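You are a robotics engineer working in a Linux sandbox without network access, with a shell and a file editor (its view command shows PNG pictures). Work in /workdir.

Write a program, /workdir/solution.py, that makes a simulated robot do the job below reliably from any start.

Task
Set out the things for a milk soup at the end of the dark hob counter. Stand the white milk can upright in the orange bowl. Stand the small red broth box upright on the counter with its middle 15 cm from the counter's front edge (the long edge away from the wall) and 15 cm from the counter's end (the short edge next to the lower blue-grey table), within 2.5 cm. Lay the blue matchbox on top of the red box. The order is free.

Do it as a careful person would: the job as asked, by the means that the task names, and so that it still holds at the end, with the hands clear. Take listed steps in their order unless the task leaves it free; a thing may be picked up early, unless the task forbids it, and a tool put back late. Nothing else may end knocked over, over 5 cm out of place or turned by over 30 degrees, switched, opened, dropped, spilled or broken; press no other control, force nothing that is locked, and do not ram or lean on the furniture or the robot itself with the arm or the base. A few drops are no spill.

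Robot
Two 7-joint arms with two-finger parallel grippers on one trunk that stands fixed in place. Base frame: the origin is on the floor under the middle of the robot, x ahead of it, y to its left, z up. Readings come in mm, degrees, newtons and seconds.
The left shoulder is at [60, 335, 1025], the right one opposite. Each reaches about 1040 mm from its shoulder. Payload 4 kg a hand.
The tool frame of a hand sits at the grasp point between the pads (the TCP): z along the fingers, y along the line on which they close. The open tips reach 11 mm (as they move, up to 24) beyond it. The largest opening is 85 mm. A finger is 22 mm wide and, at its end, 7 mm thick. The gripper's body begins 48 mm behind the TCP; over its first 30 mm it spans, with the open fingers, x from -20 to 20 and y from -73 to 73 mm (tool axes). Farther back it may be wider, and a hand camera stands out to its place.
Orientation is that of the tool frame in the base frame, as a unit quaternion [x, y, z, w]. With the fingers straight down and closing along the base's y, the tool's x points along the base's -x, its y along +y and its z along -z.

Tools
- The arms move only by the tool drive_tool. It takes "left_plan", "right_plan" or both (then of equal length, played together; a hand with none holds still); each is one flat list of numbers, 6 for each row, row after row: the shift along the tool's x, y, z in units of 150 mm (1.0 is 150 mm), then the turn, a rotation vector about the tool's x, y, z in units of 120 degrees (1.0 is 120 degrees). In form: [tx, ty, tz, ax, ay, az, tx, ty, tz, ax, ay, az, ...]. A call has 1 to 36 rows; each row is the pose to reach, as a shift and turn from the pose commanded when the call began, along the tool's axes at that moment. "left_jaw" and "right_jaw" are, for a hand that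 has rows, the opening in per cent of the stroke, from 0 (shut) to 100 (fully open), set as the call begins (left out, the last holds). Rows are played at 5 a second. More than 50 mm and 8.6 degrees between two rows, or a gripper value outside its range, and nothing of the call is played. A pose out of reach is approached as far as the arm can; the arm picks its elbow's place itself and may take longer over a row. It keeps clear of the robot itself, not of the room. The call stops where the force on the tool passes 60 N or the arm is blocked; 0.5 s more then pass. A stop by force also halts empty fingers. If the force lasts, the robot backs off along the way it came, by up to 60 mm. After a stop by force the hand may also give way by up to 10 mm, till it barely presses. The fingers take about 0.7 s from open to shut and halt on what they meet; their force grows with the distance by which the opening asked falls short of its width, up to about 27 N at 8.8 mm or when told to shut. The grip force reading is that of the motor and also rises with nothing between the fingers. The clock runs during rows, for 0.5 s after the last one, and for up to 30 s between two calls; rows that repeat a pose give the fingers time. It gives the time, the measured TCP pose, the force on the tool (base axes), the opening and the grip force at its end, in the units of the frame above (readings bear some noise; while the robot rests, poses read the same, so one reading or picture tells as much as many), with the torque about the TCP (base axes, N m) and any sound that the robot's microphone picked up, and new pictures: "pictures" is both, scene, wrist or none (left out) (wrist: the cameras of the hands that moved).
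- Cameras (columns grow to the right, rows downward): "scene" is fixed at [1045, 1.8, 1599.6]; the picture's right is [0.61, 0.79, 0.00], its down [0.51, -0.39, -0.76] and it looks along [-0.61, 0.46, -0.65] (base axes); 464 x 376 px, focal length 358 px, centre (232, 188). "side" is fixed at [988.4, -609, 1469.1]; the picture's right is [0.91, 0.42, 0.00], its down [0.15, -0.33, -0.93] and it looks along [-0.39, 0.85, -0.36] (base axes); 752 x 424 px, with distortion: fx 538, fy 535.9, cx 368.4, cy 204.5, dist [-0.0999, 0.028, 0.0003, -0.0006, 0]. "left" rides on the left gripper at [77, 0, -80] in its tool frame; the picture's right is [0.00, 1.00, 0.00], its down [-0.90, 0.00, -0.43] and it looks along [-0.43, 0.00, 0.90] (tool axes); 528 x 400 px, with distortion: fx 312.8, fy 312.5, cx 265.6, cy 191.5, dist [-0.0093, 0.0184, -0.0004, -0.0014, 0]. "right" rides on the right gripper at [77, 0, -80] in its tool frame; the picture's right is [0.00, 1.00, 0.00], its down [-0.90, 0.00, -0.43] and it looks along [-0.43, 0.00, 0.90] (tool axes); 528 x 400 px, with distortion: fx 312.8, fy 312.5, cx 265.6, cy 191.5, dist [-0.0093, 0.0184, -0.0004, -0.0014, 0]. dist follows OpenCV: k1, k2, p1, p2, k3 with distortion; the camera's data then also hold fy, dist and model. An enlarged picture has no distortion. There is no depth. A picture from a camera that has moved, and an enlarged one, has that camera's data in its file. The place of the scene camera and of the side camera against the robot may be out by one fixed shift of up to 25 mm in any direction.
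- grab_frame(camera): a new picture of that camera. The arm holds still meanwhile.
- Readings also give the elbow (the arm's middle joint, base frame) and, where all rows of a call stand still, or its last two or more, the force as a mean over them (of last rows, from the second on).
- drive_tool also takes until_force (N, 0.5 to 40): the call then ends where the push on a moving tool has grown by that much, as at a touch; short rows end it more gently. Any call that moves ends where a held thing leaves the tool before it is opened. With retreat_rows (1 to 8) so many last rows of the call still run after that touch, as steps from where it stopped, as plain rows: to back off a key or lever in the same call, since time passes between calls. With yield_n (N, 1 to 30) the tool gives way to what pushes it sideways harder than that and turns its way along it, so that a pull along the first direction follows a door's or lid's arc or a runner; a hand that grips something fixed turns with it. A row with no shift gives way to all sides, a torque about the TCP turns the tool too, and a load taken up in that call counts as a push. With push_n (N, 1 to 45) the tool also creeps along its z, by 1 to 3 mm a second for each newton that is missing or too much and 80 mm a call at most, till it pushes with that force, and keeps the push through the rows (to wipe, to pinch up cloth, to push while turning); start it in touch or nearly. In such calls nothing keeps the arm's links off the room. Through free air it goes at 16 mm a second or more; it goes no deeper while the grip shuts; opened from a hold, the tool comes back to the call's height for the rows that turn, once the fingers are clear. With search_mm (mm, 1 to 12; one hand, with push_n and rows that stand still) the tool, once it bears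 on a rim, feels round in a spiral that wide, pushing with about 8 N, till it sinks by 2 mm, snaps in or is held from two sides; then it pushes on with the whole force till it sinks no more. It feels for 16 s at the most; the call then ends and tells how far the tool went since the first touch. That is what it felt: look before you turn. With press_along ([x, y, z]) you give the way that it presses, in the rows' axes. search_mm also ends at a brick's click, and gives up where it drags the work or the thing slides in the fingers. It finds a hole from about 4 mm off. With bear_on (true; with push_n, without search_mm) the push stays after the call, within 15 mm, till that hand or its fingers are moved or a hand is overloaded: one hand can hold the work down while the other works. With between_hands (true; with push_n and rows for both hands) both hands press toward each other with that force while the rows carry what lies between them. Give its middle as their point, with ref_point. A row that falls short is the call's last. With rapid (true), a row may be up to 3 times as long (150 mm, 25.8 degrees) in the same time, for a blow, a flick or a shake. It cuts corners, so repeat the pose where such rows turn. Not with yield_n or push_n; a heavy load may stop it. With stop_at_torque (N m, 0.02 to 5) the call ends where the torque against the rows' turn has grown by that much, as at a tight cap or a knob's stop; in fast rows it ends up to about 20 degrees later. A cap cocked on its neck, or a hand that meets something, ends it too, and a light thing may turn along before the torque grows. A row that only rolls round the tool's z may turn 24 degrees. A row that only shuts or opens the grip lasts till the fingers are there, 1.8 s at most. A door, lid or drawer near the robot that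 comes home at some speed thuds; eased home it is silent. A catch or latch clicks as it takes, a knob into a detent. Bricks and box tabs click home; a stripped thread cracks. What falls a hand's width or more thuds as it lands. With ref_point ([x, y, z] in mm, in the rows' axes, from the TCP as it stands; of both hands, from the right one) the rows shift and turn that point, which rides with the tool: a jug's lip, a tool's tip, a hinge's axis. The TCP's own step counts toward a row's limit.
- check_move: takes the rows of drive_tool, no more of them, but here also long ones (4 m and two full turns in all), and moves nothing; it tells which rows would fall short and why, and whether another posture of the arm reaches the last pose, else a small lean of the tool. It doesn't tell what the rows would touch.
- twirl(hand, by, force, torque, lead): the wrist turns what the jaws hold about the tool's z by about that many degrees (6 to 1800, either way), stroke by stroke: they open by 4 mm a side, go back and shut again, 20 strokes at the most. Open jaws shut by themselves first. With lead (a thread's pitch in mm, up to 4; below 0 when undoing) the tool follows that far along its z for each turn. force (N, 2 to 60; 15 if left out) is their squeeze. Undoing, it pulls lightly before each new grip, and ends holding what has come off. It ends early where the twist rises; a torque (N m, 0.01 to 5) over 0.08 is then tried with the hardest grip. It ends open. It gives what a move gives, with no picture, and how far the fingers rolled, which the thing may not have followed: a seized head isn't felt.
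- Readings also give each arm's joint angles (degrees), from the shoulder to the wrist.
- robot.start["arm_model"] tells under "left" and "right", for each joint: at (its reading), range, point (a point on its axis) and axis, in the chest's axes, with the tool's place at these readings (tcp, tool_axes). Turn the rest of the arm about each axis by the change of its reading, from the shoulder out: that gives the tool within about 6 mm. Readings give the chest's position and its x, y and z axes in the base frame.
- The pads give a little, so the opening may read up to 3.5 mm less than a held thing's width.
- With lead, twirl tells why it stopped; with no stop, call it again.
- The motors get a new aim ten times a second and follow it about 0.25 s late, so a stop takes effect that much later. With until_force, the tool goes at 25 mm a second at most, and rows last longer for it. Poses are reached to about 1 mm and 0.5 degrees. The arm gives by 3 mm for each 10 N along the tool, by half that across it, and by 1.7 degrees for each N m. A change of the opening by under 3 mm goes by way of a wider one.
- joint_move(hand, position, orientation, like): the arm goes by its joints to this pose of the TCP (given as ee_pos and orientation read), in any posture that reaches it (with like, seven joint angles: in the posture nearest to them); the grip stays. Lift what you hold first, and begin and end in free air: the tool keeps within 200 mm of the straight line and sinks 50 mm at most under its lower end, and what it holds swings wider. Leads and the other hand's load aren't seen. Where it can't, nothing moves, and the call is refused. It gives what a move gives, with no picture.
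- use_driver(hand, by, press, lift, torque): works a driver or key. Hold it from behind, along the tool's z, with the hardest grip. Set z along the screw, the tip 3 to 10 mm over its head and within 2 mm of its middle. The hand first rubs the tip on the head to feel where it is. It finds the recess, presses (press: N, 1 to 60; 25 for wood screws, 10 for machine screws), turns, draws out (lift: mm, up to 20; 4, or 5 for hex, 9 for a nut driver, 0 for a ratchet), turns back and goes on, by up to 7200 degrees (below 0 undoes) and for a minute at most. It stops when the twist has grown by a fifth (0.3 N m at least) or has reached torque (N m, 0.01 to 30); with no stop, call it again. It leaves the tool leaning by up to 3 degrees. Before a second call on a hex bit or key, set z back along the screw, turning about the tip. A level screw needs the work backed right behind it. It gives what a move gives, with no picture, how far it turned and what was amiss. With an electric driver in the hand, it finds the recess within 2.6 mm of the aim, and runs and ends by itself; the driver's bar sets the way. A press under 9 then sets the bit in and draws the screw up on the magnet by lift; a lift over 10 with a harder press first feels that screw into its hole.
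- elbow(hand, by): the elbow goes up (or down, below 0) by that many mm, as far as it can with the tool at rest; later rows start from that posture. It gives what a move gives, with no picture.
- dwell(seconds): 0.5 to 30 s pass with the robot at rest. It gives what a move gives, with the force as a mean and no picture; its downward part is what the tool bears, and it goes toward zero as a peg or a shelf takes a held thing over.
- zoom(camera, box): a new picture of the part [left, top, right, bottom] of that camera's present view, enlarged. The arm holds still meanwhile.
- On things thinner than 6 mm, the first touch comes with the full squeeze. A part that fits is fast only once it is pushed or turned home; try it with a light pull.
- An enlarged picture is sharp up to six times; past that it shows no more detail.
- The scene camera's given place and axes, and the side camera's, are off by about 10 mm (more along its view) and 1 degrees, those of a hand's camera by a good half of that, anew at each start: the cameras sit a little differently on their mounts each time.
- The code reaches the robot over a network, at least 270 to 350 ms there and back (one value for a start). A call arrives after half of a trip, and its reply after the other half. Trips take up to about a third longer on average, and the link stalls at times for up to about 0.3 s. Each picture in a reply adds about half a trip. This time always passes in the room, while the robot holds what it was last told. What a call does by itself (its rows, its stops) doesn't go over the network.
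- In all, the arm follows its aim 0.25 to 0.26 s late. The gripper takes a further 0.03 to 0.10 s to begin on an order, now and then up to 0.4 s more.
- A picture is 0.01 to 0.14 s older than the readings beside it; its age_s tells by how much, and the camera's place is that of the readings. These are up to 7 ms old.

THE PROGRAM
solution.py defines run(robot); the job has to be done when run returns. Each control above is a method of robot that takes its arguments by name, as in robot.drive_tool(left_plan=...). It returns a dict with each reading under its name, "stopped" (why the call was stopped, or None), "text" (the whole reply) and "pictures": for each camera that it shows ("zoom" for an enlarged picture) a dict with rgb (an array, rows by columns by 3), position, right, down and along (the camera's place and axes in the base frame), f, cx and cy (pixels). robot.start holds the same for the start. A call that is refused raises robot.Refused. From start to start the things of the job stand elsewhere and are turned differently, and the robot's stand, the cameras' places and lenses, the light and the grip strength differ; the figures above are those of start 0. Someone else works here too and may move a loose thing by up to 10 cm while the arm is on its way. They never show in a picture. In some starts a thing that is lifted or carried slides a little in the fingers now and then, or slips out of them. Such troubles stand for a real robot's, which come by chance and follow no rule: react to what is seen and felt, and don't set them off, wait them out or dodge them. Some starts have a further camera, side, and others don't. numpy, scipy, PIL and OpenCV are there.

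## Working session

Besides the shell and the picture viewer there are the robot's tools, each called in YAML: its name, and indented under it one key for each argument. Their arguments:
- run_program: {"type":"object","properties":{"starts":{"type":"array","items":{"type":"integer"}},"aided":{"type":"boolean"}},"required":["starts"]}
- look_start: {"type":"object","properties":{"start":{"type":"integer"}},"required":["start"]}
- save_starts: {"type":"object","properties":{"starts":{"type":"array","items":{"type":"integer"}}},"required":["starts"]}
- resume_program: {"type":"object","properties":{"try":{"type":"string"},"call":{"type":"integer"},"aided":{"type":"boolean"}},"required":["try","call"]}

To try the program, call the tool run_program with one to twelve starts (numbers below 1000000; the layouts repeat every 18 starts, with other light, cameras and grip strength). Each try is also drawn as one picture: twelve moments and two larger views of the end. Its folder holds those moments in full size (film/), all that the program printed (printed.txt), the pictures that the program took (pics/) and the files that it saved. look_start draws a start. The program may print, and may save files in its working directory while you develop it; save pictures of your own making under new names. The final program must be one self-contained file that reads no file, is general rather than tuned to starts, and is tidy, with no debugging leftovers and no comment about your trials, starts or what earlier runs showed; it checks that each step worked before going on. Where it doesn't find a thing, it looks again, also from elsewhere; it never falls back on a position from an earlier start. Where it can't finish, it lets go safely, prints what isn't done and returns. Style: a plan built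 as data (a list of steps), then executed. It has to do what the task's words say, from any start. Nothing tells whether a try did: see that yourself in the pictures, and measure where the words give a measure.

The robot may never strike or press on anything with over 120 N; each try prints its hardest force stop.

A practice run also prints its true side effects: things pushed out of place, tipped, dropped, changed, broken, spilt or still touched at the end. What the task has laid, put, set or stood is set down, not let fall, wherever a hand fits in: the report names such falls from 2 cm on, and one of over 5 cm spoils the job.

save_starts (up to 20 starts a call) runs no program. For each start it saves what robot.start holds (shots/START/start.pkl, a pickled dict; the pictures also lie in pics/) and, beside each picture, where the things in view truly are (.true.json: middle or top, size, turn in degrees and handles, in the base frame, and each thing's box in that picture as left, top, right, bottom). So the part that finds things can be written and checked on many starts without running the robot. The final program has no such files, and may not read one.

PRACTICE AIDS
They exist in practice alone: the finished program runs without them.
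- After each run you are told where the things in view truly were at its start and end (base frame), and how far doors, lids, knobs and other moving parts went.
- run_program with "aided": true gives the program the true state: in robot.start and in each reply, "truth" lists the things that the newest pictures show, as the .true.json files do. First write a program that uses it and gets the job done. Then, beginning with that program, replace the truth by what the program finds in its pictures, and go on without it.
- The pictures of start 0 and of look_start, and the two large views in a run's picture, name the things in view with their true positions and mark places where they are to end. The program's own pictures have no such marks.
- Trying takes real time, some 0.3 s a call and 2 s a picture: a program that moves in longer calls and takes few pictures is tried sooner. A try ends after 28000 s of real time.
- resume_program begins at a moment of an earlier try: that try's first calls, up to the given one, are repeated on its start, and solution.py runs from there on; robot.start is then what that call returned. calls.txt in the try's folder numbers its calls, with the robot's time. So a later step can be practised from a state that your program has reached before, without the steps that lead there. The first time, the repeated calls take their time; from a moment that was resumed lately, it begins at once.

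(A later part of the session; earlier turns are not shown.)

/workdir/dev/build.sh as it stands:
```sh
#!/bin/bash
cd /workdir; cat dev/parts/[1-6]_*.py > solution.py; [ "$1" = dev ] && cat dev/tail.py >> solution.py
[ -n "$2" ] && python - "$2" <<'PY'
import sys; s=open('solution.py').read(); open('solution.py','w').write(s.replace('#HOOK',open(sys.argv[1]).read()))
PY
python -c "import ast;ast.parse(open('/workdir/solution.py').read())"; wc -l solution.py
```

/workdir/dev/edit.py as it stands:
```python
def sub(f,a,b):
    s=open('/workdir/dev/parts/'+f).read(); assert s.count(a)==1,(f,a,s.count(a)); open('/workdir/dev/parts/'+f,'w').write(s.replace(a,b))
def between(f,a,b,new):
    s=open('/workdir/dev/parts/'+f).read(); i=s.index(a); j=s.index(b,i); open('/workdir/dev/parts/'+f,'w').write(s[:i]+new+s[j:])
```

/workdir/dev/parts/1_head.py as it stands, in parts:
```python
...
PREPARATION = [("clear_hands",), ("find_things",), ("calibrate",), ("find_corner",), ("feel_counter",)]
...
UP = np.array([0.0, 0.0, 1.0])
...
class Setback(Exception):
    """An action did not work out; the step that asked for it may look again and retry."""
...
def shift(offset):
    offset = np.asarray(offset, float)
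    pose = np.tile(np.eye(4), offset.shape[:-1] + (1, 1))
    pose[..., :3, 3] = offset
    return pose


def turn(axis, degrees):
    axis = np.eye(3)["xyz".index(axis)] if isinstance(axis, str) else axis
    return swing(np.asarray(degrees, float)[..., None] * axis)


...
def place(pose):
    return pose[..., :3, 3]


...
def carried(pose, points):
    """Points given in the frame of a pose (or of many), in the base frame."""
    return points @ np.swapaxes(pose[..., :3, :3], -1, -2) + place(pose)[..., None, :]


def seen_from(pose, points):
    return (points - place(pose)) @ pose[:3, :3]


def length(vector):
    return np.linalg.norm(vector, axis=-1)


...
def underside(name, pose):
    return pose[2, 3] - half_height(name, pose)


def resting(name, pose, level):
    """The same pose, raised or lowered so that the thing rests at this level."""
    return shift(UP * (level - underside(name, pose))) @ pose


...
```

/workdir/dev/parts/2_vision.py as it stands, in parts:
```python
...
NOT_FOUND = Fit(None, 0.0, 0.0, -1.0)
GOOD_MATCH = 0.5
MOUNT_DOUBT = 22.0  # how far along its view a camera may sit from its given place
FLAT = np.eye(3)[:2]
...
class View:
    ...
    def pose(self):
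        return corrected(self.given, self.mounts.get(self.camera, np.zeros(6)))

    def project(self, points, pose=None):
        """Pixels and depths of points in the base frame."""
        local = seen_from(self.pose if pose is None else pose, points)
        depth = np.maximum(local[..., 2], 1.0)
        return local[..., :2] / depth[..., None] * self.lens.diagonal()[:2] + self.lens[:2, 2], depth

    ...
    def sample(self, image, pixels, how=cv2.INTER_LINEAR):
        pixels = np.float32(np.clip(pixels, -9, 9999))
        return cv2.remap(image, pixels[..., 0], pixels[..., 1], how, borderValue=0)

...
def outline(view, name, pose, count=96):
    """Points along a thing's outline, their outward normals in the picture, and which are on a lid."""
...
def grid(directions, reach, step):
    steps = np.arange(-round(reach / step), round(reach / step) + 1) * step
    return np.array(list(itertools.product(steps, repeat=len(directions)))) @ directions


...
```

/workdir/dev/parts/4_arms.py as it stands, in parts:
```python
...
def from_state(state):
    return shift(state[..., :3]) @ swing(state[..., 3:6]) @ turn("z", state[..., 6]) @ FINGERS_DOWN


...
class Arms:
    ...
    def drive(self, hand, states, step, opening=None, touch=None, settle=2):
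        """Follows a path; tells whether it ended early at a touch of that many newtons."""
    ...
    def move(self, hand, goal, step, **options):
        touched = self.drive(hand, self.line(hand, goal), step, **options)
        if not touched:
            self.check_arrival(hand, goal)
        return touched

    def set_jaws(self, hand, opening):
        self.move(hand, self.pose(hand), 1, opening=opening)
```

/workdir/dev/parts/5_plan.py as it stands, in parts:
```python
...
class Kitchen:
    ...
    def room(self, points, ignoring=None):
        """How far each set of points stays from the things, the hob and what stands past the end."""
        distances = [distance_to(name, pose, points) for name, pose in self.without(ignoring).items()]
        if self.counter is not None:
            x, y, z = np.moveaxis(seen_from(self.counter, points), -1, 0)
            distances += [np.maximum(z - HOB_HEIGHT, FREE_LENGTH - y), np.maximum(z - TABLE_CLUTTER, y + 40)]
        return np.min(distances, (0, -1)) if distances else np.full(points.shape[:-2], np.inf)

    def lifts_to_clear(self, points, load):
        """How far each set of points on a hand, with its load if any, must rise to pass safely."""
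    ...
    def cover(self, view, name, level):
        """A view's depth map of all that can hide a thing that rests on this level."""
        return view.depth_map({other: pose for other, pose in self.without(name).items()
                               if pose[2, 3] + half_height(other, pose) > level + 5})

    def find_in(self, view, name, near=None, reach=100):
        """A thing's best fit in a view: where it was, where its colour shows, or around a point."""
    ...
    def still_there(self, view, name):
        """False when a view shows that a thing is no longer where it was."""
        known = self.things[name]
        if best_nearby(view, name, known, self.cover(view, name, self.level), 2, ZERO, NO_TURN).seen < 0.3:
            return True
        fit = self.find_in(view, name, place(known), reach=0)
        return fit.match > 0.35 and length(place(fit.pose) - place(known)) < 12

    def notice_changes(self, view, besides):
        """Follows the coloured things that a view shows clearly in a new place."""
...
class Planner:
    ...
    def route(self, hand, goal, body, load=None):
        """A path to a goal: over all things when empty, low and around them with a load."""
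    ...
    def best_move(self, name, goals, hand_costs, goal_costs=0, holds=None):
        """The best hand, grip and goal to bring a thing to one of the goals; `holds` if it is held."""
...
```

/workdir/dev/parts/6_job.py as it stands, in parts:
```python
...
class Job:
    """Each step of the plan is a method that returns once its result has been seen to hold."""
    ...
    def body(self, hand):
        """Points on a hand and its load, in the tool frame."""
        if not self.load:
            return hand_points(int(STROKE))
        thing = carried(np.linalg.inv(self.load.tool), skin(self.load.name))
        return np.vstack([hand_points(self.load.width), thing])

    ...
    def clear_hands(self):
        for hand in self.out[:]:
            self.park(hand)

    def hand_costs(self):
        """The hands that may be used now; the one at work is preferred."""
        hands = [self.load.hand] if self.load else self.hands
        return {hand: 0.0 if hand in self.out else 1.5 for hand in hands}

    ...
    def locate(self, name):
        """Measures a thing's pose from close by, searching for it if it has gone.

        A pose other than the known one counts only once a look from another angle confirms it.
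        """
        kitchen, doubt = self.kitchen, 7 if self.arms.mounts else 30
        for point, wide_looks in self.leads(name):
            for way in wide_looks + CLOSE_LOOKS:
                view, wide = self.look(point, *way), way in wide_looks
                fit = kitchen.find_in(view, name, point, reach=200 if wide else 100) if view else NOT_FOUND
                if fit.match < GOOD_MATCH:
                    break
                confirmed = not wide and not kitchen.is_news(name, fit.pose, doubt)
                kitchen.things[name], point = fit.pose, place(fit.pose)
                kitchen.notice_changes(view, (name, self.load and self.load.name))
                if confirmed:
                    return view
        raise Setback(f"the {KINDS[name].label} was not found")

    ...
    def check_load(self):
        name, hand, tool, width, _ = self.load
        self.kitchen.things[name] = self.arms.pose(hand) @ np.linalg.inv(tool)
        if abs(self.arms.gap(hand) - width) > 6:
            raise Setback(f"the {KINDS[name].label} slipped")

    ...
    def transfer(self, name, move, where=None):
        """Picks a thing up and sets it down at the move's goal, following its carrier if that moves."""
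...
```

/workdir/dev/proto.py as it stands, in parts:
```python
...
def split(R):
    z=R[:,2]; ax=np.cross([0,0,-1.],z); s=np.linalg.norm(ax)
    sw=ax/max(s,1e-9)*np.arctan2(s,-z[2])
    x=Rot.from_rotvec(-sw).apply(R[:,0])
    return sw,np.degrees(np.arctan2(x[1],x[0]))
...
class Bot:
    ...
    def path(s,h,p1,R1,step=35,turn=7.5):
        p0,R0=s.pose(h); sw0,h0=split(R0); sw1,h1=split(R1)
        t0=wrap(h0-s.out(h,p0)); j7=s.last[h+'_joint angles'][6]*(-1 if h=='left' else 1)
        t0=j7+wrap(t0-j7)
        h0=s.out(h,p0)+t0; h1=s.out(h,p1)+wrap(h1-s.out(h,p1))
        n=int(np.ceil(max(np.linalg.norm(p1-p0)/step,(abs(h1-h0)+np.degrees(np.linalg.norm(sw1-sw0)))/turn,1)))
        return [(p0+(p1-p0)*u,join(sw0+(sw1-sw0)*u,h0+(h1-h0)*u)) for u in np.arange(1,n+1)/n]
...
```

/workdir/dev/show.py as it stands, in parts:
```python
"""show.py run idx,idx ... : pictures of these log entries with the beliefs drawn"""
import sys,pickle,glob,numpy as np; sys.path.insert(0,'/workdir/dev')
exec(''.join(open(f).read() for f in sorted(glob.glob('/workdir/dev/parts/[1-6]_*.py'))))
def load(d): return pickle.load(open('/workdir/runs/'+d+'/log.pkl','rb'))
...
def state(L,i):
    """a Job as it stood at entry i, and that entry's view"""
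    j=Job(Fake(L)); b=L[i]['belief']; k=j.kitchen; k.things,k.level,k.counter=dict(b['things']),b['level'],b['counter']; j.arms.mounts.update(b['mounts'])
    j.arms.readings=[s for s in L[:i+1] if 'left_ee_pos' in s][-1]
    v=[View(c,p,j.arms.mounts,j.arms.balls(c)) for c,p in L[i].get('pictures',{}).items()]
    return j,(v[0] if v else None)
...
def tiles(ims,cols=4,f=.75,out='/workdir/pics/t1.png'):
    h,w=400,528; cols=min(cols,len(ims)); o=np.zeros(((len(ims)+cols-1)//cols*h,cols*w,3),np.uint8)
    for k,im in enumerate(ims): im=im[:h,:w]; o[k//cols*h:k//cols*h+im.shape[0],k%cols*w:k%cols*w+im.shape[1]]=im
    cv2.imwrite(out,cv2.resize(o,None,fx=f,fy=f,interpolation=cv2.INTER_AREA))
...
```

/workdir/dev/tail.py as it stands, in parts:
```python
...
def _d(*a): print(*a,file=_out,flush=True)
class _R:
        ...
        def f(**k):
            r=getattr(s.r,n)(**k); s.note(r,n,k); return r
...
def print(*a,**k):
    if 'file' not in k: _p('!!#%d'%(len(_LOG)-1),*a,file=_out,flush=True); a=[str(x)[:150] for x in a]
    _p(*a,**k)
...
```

```bash
cd /workdir && cat > dev/fitshow.py <<'E'
import sys; sys.path.insert(0,'/workdir/dev')
from show import *
name=sys.argv[1]; ims=[]
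for spec in sys.argv[2:]:
  d,idx=spec.split(':'); L=load(d)
  for i in map(int,idx.split(',')):
    j,v=state(L,i); k=j.kitchen; f=k.find_in(v,name,place(k.things[name])); z=2.5 if name in('can','bowl') else 3.5
    p=v.project(place(f.pose))[0]; M=np.array([[z,0,264-p[0]*z],[0,z,200-p[1]*z]])
    cue=v.cue(name); 
    for im in (v.rgb[:,:,::-1],np.uint8(np.dstack([cue[...,1].clip(0,1)*255]*3))):
        im=cv2.warpAffine(im,M,(528,400),flags=cv2.INTER_CUBIC)
        px,dep=v.project(carried(f.pose,outline(v,name,f.pose)[0])); vis=v.sample(k.cover(v,name,underside(name,f.pose)),px[None],cv2.INTER_NEAREST)[0]>dep+2
        for q,s in zip(px@M[:,:2].T+M[:,2],vis): cv2.circle(im,(int(q[0]),int(q[1])),2,(0,255,0) if s else (255,0,255),-1)
        cv2.putText(im,'%s %d m%.2f'%(d,i,f.match),(5,20),0,.6,(0,255,255)); ims.append(im)
tiles(ims[::2]+ims[1::2],len(ims)//2,1 if len(ims)<7 else .75)
E
python dev/fitshow.py broth 011_start2003:139,151 010_start14:134
```

```text
(no output)
```

View /workdir/pics/t1.png

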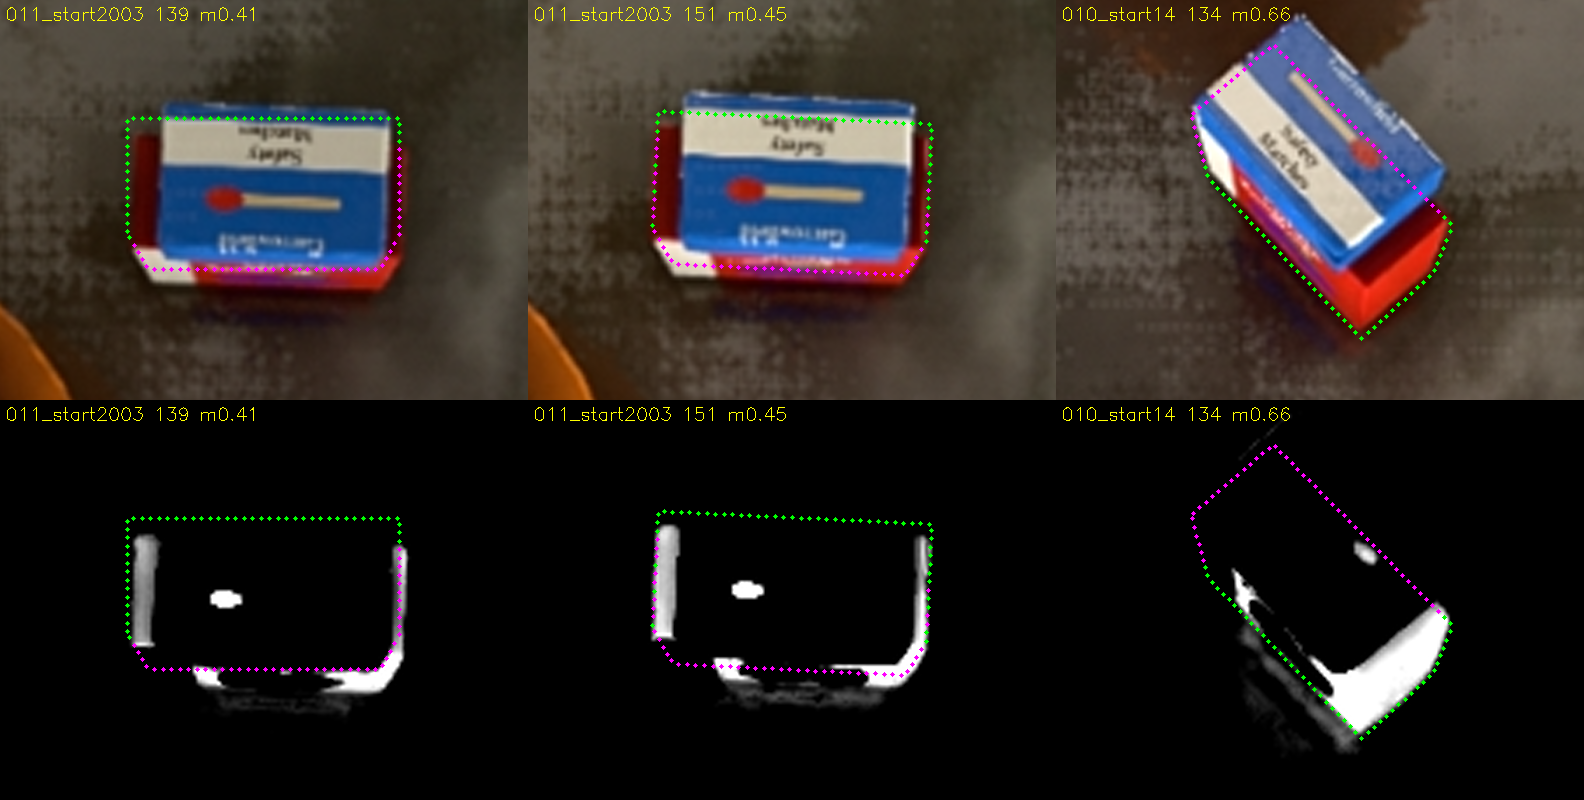

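```bash
cd /workdir && cat > /tmp/h.py <<'E'
import sys; sys.path.insert(0,'/workdir/dev')
from show import *
np.set_printoptions(precision=1,suppress=True,linewidth=200)
L=load('011_start2003')
k=None
for i in range(133,155):
    if not L[i].get('pictures'): continue
    j,v=state(L,i)
    print(i,'old belief',place(j.kitchen.things['match']),place(j.kitchen.things['broth']),end=' ')
    if k is None: k=j.kitchen
    for n in ('broth','match'):
        f=k.find_in(v,n)
        if f.pose is not None: print('|',n,place(f.pose),'m%.2f s%.2f sc%.2f'%f[1:],end=' ')
    k.notice_changes(v,()); print()
E
python /tmp/h.py
```

```text
137 old belief [528.5 -97.5 957.9] [528.5 -97.5 924.9] | broth [529.  -97.5 924.9] m0.58 s0.64 sc0.51 | match [528.2 -99.  957.9] m0.72 s1.00 sc0.75 
139 old belief [517.8 -88.2 957.9] [529.  -97.5 924.9] | broth [528.8 -98.  924.9] m0.50 s0.54 sc0.44 | match [528.5 -99.  957.9] m0.79 s1.00 sc0.82 
141 old belief [525.2 -95.8 957.9] [529.  -97.5 924.9] | broth [528.  -96.5 924.9] m0.62 s0.46 sc0.48 | match [ 528.  -100.8  957.9] m0.72 s1.00 sc0.75 
143 old belief [526.2 -98.5 957.9] [529.  -97.5 924.9] | broth [527.8 -96.  924.9] m0.60 s0.53 sc0.49 | match [528.  -99.2 957.9] m0.81 s1.00 sc0.84 
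145 old belief [526.2 -98.5 957.9] [529.  -97.5 924.9] | broth [527.8 -95.8 924.9] m0.60 s0.56 sc0.50 | match [528.  -99.5 957.9] m0.81 s1.00 sc0.84 
147 old belief [526.2 -98.5 957.9] [529.  -97.5 924.9] | broth [529.5 -98.  924.9] m0.56 s0.67 sc0.50 | match [528.2 -99.  957.9] m0.72 s1.00 sc0.75 
149 old belief [526.2 -98.5 957.9] [527.8 -96.8 924.9] | broth [529.8 -98.2 924.9] m0.56 s0.65 sc0.50 | match [528.2 -99.  957.9] m0.72 s1.00 sc0.75 
151 old belief [518.  -88.2 957.9] [527.8 -97.  924.9] | broth [529.  -98.  924.9] m0.54 s0.56 sc0.47 | match [528.2 -99.2 957.9] m0.79 s1.00 sc0.82 
153 old belief [524.8 -96.  957.9] [527.8 -97.  924.9] | broth [528.2 -95.8 924.9] m0.62 s0.47 sc0.48 | match [ 528.5 -100.2  957.9] m0.74 s1.00 sc0.77 
```

```bash
cd /workdir && python - <<'E'
import sys; sys.path.insert(0,'/workdir/dev')
from edit import *
sub('6_job.py','''                if fit.match < GOOD_MATCH:
                    break
                confirmed''','''                if fit.match < (GOOD_MATCH if wide else FAINT_MATCH):
                    break
                if fit.match < GOOD_MATCH:
                    continue
                confirmed''')
sub('2_vision.py','GOOD_MATCH = 0.5\n','GOOD_MATCH, FAINT_MATCH = 0.5, 0.35\n')
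sub('5_plan.py','return fit.match > 0.35 and','return fit.match > FAINT_MATCH and')
E
cat > dev/hook_drop.py <<'E'
import os as _os
_S=int(_os.getcwd().split('start')[-1]); _MODE=_S//1000
def _to(self,name,rests):
    k,p=self.kitchen,self.planner
    self.locate(name); old=k.things[name]
    pts=[place(old)+d for d in grid(FLAT,120,40) if k.room((place(old)+d)[None],name)>(110 if name=='can' else 70) and 70<seen_from(k.counter,place(old)+d)[0]<520 and seen_from(k.counter,place(old)+d)[1]>130]
    rs=np.random.RandomState(_S); rs.shuffle(pts)
    goals=np.array([resting(name,shift(q)@turn('z',h)@rest,k.level) for q in pts[:5] for h in range(0,360,30) for rest in rests])
    m=p.best_move(name,goals,self.hand_costs(),rs.rand(len(goals))*4)
    if not m: _d('no mess possible'); return
    self.transfer(name,m); self.set_by_hand.clear(); self.clear_hands(); _d('---- messed',name); return old
def _mess(self):
    if _MODE==11: _to(self,'match',turn('x',(90,-90))); _to(self,'match',[turn('x',180)]); self.kitchen.things['match']=self.kitchen.things['match']@turn('x',180)
    if _MODE==12: old=_to(self,'can',[turn('y',55),turn('y',-55)]); self.kitchen.things['can']=resting('can',shift(place(self.kitchen.things['can'])),self.kitchen.level)
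Job.mess=_mess; PREPARATION.append(('mess',))
_DROP={13:('can',25),14:('can',45),15:('can',65),16:('can',90),17:('match',22),18:('broth',60)}.get(_MODE); _bo=Job.bring_over
def _bring(self,goal):
    global _DROP
    if not _DROP or self.load.name!=_DROP[0]: return _bo(self,goal)
    name,hand,tool,w,_=self.load; d=_DROP[1]; _DROP=None
    lift=self.kitchen.lifts_to_clear(carried(goal@tool,self.body(hand))[None],name)[0]
    path=self.planner.route(hand,shift(UP*lift)@goal@tool,self.body(hand),name)
    path=np.array([np.interp(np.linspace(0,len(path)-1,200),range(len(path)),c) for c in path.T]).T
    c=place(from_state(path)@np.linalg.inv(tool)); n=np.argmax(length((c-place(goal))[:,:2])<d)
    self.arms.drive(hand,path[:n+1],20); self.check_load(); self.arms.set_jaws(hand,85); self.arms.move(hand,shift(UP*40)@self.arms.pose(hand),20); self.arms.set_jaws(hand,0); _d('---- dropped',name,d); raise Setback('dropped on purpose')
Job.bring_over=_bring
E
dev/build.sh dev dev/hook_drop.py
```

```text
1449 solution.py
```

run_program:
  starts: [11003,12005,12010,13001,14002,15006,16004,17007]
  aided: true

```text
start 11003: the program crashed; ended at 200 s after 54 calls; force stops 0; side effects: none; picture: runs/012_start11003/film.png
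truly, at the start (base frame, mm): evaporated milk can middle [916.0, -47.0, 950.0], turned 112.0 degrees; melamine bowl middle [547.0, 46.0, 931.0], turned 102.0 degrees; broth cube box middle [678.0, 165.0, 925.0], turned -180.0 degrees; hob counter end top top [670.0, -20.0, 900.0], turned -180.0 degrees; safety match box middle [480.0, 165.0, 908.0], turned -180.0 degrees; far hob right knob middle [620.0, 542.0, 917.0], turned to 0.0 degrees (shut 0.0, open 160.0)
truly, at the end (base frame, mm): evaporated milk can middle [916.0, -47.0, 950.0], turned 112.0 degrees; melamine bowl middle [547.0, 46.0, 931.0], turned 102.0 degrees; broth cube box middle [678.0, 165.0, 925.0], turned -180.0 degrees; hob counter end top top [670.0, -20.0, 900.0], turned -180.0 degrees; safety match box middle [480.0, 165.0, 908.0], turned -180.0 degrees; far hob right knob middle [620.0, 542.0, 917.0], turned to 0.0 degrees (shut 0.0, open 160.0); far hob left knob middle [620.0, 638.0, 917.0], turned to 0.0 degrees (shut 0.0, open 160.0)
truly, parts that move: far hob right knob turns from 0 (shut) to 160 (open) degrees: 0 at the start, 0 to 0 on the way, 0 at the end; far hob left knob turns from 0 (shut) to 160 (open) degrees: 0 at the start, 0 to 0 on the way, 0 at the end
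Traceback (most recent call last):
  File "solution.py", line 1447, in run
    try: _run(_R(robot))
         ~~~~^^^^^^^^^^^
  File "solution.py", line 1344, in run
    if not all(job.attempt(*step) for step in PREPARATION):
           ~~~^^^^^^^^^^^^^^^^^^^^^^^^^^^^^^^^^^^^^^^^^^^^
  File "solution.py", line 1344, in <genexpr>
    if not all(job.attempt(*step) for step in PREPARATION):
               ~~~~~~~~~~~^^^^^^^
  File "solution.py", line 1331, in attempt
    getattr(self, step)(*arguments)
    ~~~~~~~~~~~~~~~~~~~^^^^^^^^^^^^
  File "solution.py", line 1430, in _mess
    if _MODE==11: _to(self,'match',turn('x',(90,-90))); _to(self,'match',[turn('x',180)]); self.kitchen.things['match']=self.kitchen.things['match']@turn('x',180)
                  ~~~^^^^^^^^^^^^^^^^^^^^^^^^^^^^^^^^^
  File "solution.py", line 1426, in _to
    m=p.best_move(name,goals,self.hand_costs(),rs.rand(len(goals))*4)
  File "solution.py", line 1387, in g
    t=_tm.process_time(); r=f(self,*a,**k); j=_J[0]
                            ~^^^^^^^^^^^^^
  File "solution.py", line 961, in best_move
    costs = np.array([[self.reach_costs(hand, goal, holds) for hand in hands] for goal in goals]) + picks[:, usable]
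            ~~~~~~~~~~~~~~~~~~~~~~~~~~~~~~~~~~~~~~~~~~~~~~~~~~~~~~~~~~~~~~~~~~~~~~~~~~~~~~~~~~~~~~^~~~~~~~~~~~~~~~~~
ValueError: operands could not be broadcast together with shapes (0,) (2,445)

start 12005: the program ran to its end; ended at 669 s after 213 calls; force stops 0; side effects: none; picture: runs/012_start12005/film.png
truly, at the start (base frame, mm): evaporated milk can middle [819.0, -119.0, 950.0], turned -15.0 degrees; melamine bowl middle [608.0, -45.0, 931.0], turned -81.0 degrees; broth cube box middle [560.0, 72.0, 925.0], turned 180.0 degrees; hob counter end top top [620.0, -70.0, 900.0], turned 180.0 degrees; safety match box middle [392.0, 45.0, 908.0], turned -17.0 degrees
truly, at the end (base frame, mm): evaporated milk can middle [611.0, -46.0, 954.0], turned -24.0 degrees; melamine bowl middle [611.0, -45.0, 931.0], turned -82.0 degrees; broth cube box middle [481.0, -149.0, 925.0], turned -105.0 degrees; hob counter end top top [620.0, -70.0, 900.0], turned 180.0 degrees; safety match box middle [482.0, -149.0, 958.0], turned 75.0 degrees; far hob left knob middle [570.0, 588.0, 917.0], turned to 0.0 degrees (shut 0.0, open 160.0); far hob right knob middle [570.0, 491.0, 917.0], turned to 0.0 degrees (shut 0.0, open 160.0); utensil caddy middle [430.0, -670.0, 790.0], turned 180.0 degrees
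truly, parts that move: far hob right knob turns from 0 (shut) to 160 (open) degrees: 0 at the start, 0 to 0 on the way, 0 at the end; far hob left knob turns from 0 (shut) to 160 (open) degrees: 0 at the start, 0 to 0 on the way, 0 at the end
Setback in mess: the white milk can has moved
Done: the can stands in the bowl, the broth box on its spot and the matchbox lies on top.

start 12010: the program crashed; ended at 207 s after 55 calls; force stops 0; side effects: none; picture: runs/012_start12010/film.png
truly, at the start (base frame, mm): evaporated milk can middle [860.0, 89.0, 950.0], turned 43.0 degrees; melamine bowl middle [673.0, 23.0, 931.0], turned -44.0 degrees; broth cube box middle [541.0, 214.0, 925.0], turned 180.0 degrees; hob counter end top top [620.0, 30.0, 900.0], turned 180.0 degrees; safety match box middle [430.0, 235.0, 908.0], turned 180.0 degrees; far hob right knob middle [570.0, 591.0, 917.0], turned to 0.0 degrees (shut 0.0, open 160.0)
truly, at the end (base frame, mm): evaporated milk can middle [860.0, 89.0, 950.0], turned 43.0 degrees; melamine bowl middle [673.0, 23.0, 931.0], turned -44.0 degrees; broth cube box middle [541.0, 214.0, 925.0], turned 180.0 degrees; hob counter end top top [620.0, 30.0, 900.0], turned 180.0 degrees; safety match box middle [430.0, 235.0, 908.0], turned 180.0 degrees; agar powder box middle [800.0, 235.0, 950.0], turned 180.0 degrees; utensil caddy middle [430.0, -570.0, 790.0], turned 180.0 degrees; mesh food cover middle [740.0, -630.0, 868.0], turned 180.0 degrees
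truly, parts that move: far hob right knob turns from 0 (shut) to 160 (open) degrees: 0 at the start, 0 to 0 on the way, 0 at the end
Traceback (most recent call last):
  File "solution.py", line 1447, in run
    try: _run(_R(robot))
         ~~~~^^^^^^^^^^^
  File "solution.py", line 1344, in run
    if not all(job.attempt(*step) for step in PREPARATION):
           ~~~^^^^^^^^^^^^^^^^^^^^^^^^^^^^^^^^^^^^^^^^^^^^
  File "solution.py", line 1344, in <genexpr>
    if not all(job.attempt(*step) for step in PREPARATION):
               ~~~~~~~~~~~^^^^^^^
  File "solution.py", line 1331, in attempt
    getattr(self, step)(*arguments)
    ~~~~~~~~~~~~~~~~~~~^^^^^^^^^^^^
  File "solution.py", line 1431, in _mess
    if _MODE==12: old=_to(self,'can',[turn('y',55),turn('y',-55)]); self.kitchen.things['can']=resting('can',shift(place(self.kitchen.things['can'])),self.kitchen.level)
                      ~~~^^^^^^^^^^^^^^^^^^^^^^^^^^^^^^^^^^^^^^^^^
  File "solution.py", line 1426, in _to
    m=p.best_move(name,goals,self.hand_costs(),rs.rand(len(goals))*4)
  File "solution.py", line 1387, in g
    t=_tm.process_time(); r=f(self,*a,**k); j=_J[0]
                            ~^^^^^^^^^^^^^
  File "solution.py", line 961, in best_move
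    costs = np.array([[self.reach_costs(hand, goal, holds) for hand in hands] for goal in goals]) + picks[:, usable]
            ~~~~~~~~~~~~~~~~~~~~~~~~~~~~~~~~~~~~~~~~~~~~~~~~~~~~~~~~~~~~~~~~~~~~~~~~~~~~~~~~~~~~~~^~~~~~~~~~~~~~~~~~
ValueError: operands could not be broadcast together with shapes (0,) (2,311)

start 13001: the program ran to its end; ended at 509 s after 169 calls; force stops 0; side effects: evap was dropped, not set down; evaporated milk can was let fall 7 cm into its place; picture: runs/012_start13001/film.png
truly, at the start (base frame, mm): evaporated milk can middle [916.0, -47.0, 950.0], turned 112.0 degrees; melamine bowl middle [547.0, 46.0, 931.0], turned 102.0 degrees; broth cube box middle [678.0, 165.0, 925.0], turned 180.0 degrees; hob counter end top top [670.0, -20.0, 900.0], turned 180.0 degrees; safety match box middle [480.0, 165.0, 908.0], turned 180.0 degrees
truly, at the end (base frame, mm): evaporated milk can middle [557.0, 52.0, 954.0], turned 177.0 degrees; melamine bowl middle [556.0, 51.0, 931.0], turned 100.0 degrees; broth cube box middle [533.0, -98.0, 925.0], turned 135.0 degrees; hob counter end top top [670.0, -20.0, 900.0], turned 180.0 degrees; safety match box middle [530.0, -97.0, 958.0], turned 135.0 degrees; far hob left knob middle [620.0, 638.0, 917.0], turned to 0.0 degrees (shut 0.0, open 160.0); utensil caddy middle [480.0, -620.0, 790.0], turned 180.0 degrees
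truly, parts that move: far hob right knob turns from 0 (shut) to 160 (open) degrees: 0 at the start, 0 to 0 on the way, 0 at the end; far hob left knob turns from 0 (shut) to 160 (open) degrees: 0 at the start, 0 to 0 on the way, 0 at the end
Setback in put can bowl: dropped on purpose
Setback in put can bowl: the white milk can slid in the fingers
Done: the can stands in the bowl, the broth box on its spot and the matchbox lies on top.

start 14002: the program ran to its end; ended at 567 s after 169 calls; force stops 0; side effects: evap tipped; bowl was pushed out of place; evap was dropped, not set down; picture: runs/012_start14002/film.png
truly, at the start (base frame, mm): evaporated milk can middle [774.0, -112.0, 950.0], turned -38.0 degrees; melamine bowl middle [623.0, 0.0, 931.0], turned 180.0 degrees; broth cube box middle [554.0, 129.0, 925.0], turned 180.0 degrees; hob counter end top top [620.0, 30.0, 900.0], turned 180.0 degrees; safety match box middle [469.0, 152.0, 908.0], turned 143.0 degrees; agar powder box middle [753.0, 150.0, 950.0], turned 180.0 degrees
truly, at the end (base frame, mm): evaporated milk can middle [949.0, 166.0, 937.0], turned -150.0 degrees; melamine bowl middle [530.0, 50.0, 931.0], turned -163.0 degrees; broth cube box middle [479.0, -50.0, 925.0], turned 165.0 degrees; hob counter end top top [620.0, 30.0, 900.0], turned 180.0 degrees; safety match box middle [478.0, -52.0, 958.0], turned 164.0 degrees; utensil caddy middle [430.0, -570.0, 790.0], turned 180.0 degrees; mesh food cover middle [740.0, -630.0, 868.0], turned 180.0 degrees
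truly, parts that move: far hob right knob turns from 0 (shut) to 160 (open) degrees: 0 at the start, 0 to 0 on the way, 0 at the end
Setback in put can bowl: dropped on purpose
Setback in put can bowl: there is no safe way to take the white milk can
Setback in put can bowl: there is no safe way to take the white milk can
Setback in put can bowl: there is no safe way to take the white milk can
Setback in put can bowl: there is no safe way to take the white milk can
Setback in put can bowl: there is no safe way to take the white milk can
Setback in put can bowl: there is no safe way to take the white milk can
Setback in put can bowl: there is no safe way to take the white milk can
Not done: put can bowl

start 15006: the program ran to its end; ended at 461 s after 152 calls; force stops 0; side effects: bowl was pushed out of place; picture: runs/012_start15006/film.png
truly, at the start (base frame, mm): evaporated milk can middle [851.0, 63.0, 950.0], turned 57.0 degrees; melamine bowl middle [694.0, -94.0, 931.0], turned -8.0 degrees; broth cube box middle [591.0, 153.0, 925.0], turned 180.0 degrees; hob counter end top top [620.0, 30.0, 900.0], turned 180.0 degrees; safety match box middle [403.0, 146.0, 908.0], turned 137.0 degrees; agar powder box middle [744.0, 150.0, 950.0], turned 180.0 degrees
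truly, at the end (base frame, mm): evaporated milk can middle [612.0, -95.0, 954.0], turned 58.0 degrees; melamine bowl middle [612.0, -94.0, 931.0], turned -130.0 degrees; broth cube box middle [483.0, -48.0, 925.0], turned 120.0 degrees; hob counter end top top [620.0, 30.0, 900.0], turned 180.0 degrees; safety match box middle [482.0, -47.0, 958.0], turned 118.0 degrees; far hob right knob middle [570.0, 591.0, 917.0], turned to 0.0 degrees (shut 0.0, open 160.0); far hob left knob middle [570.0, 688.0, 917.0], turned to 0.0 degrees (shut 0.0, open 160.0); utensil caddy middle [430.0, -570.0, 790.0], turned 180.0 degrees
truly, parts that move: far hob right knob turns from 0 (shut) to 160 (open) degrees: 0 at the start, 0 to 0 on the way, 0 at the end; far hob left knob turns from 0 (shut) to 160 (open) degrees: 0 at the start, 0 to 0 on the way, 0 at the end
Setback in put can bowl: dropped on purpose
Done: the can stands in the bowl, the broth box on its spot and the matchbox lies on top.

start 16004: the program ran to its end; ended at 457 s after 158 calls; force stops 0; side effects: none; picture: runs/012_start16004/film.png
truly, at the start (base frame, mm): evaporated milk can middle [913.0, -34.0, 950.0], turned -41.0 degrees; melamine bowl middle [713.0, -65.0, 931.0], turned -2.0 degrees; broth cube box middle [616.0, 123.0, 925.0], turned 180.0 degrees; hob counter end top top [670.0, 30.0, 900.0], turned 180.0 degrees; safety match box middle [518.0, 103.0, 908.0], turned 120.0 degrees
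truly, at the end (base frame, mm): evaporated milk can middle [713.0, -65.0, 954.0], turned -42.0 degrees; melamine bowl middle [713.0, -65.0, 931.0], turned -2.0 degrees; broth cube box middle [532.0, -49.0, 925.0], turned -120.0 degrees; hob counter end top top [670.0, 30.0, 900.0], turned 180.0 degrees; safety match box middle [531.0, -50.0, 958.0], turned 60.0 degrees; far hob right knob middle [620.0, 591.0, 917.0], turned to 0.0 degrees (shut 0.0, open 160.0); far hob left knob middle [620.0, 688.0, 917.0], turned to 0.0 degrees (shut 0.0, open 160.0); utensil caddy middle [480.0, -570.0, 790.0], turned 180.0 degrees
truly, parts that move: far hob right knob turns from 0 (shut) to 160 (open) degrees: 0 at the start, 0 to 0 on the way, 0 at the end; far hob left knob turns from 0 (shut) to 160 (open) degrees: 0 at the start, 0 to 0 on the way, 0 at the end
Setback in put can bowl: the right hand was stopped: stopped in row 12 (right hand): the held thing left the tool; the commanded pose is now the measu
Setback in put can bowl: the left hand was stopped: stopped in row 10 (left hand): the held thing left the tool; the commanded pose is now the measure
Done: the can stands in the bowl, the broth box on its spot and the matchbox lies on top.

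start 17007: the program ran to its end; ended at 588 s after 187 calls; force stops 0; side effects: matches tipped; matches was dropped, not set down; picture: runs/012_start17007/film.png
truly, at the start (base frame, mm): evaporated milk can middle [848.0, -253.0, 950.0], turned 119.0 degrees; melamine bowl middle [624.0, -77.0, 931.0], turned -106.0 degrees; broth cube box middle [687.0, 62.0, 925.0], turned -180.0 degrees; hob counter end top top [620.0, -70.0, 900.0], turned -180.0 degrees; safety match box middle [513.0, 57.0, 908.0], turned 28.0 degrees
truly, at the end (base frame, mm): 
truly, parts that move: far hob right knob turns from 0 (shut) to 160 (open) degrees: 0 at the start, 0 to 0 on the way, 0 at the end; far hob left knob turns from 0 (shut) to 160 (open) degrees: 0 at the start, 0 to 0 on the way, 0 at the end
Setback in put can bowl: the white milk can has moved
Setback in put can bowl: the right hand was stopped: stopped in row 14 (right hand): the held thing left the tool; the commanded pose is now the measu
Setback in put match broth: dropped on purpose
Setback in put match broth: there is no safe way to take the blue matchbox
Setback in put match broth: there is no safe way to take the blue matchbox
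Setback in put match broth: there is no safe way to take the blue matchbox
Setback in put match broth: there is no safe way to take the blue matchbox
Setback in put match broth: there is no safe way to take the blue matchbox
Setback in put match broth: there is no safe way to take the blue matchbox
Setback in put match broth: there is no safe way to take the blue matchbox
Not done: put match broth
```

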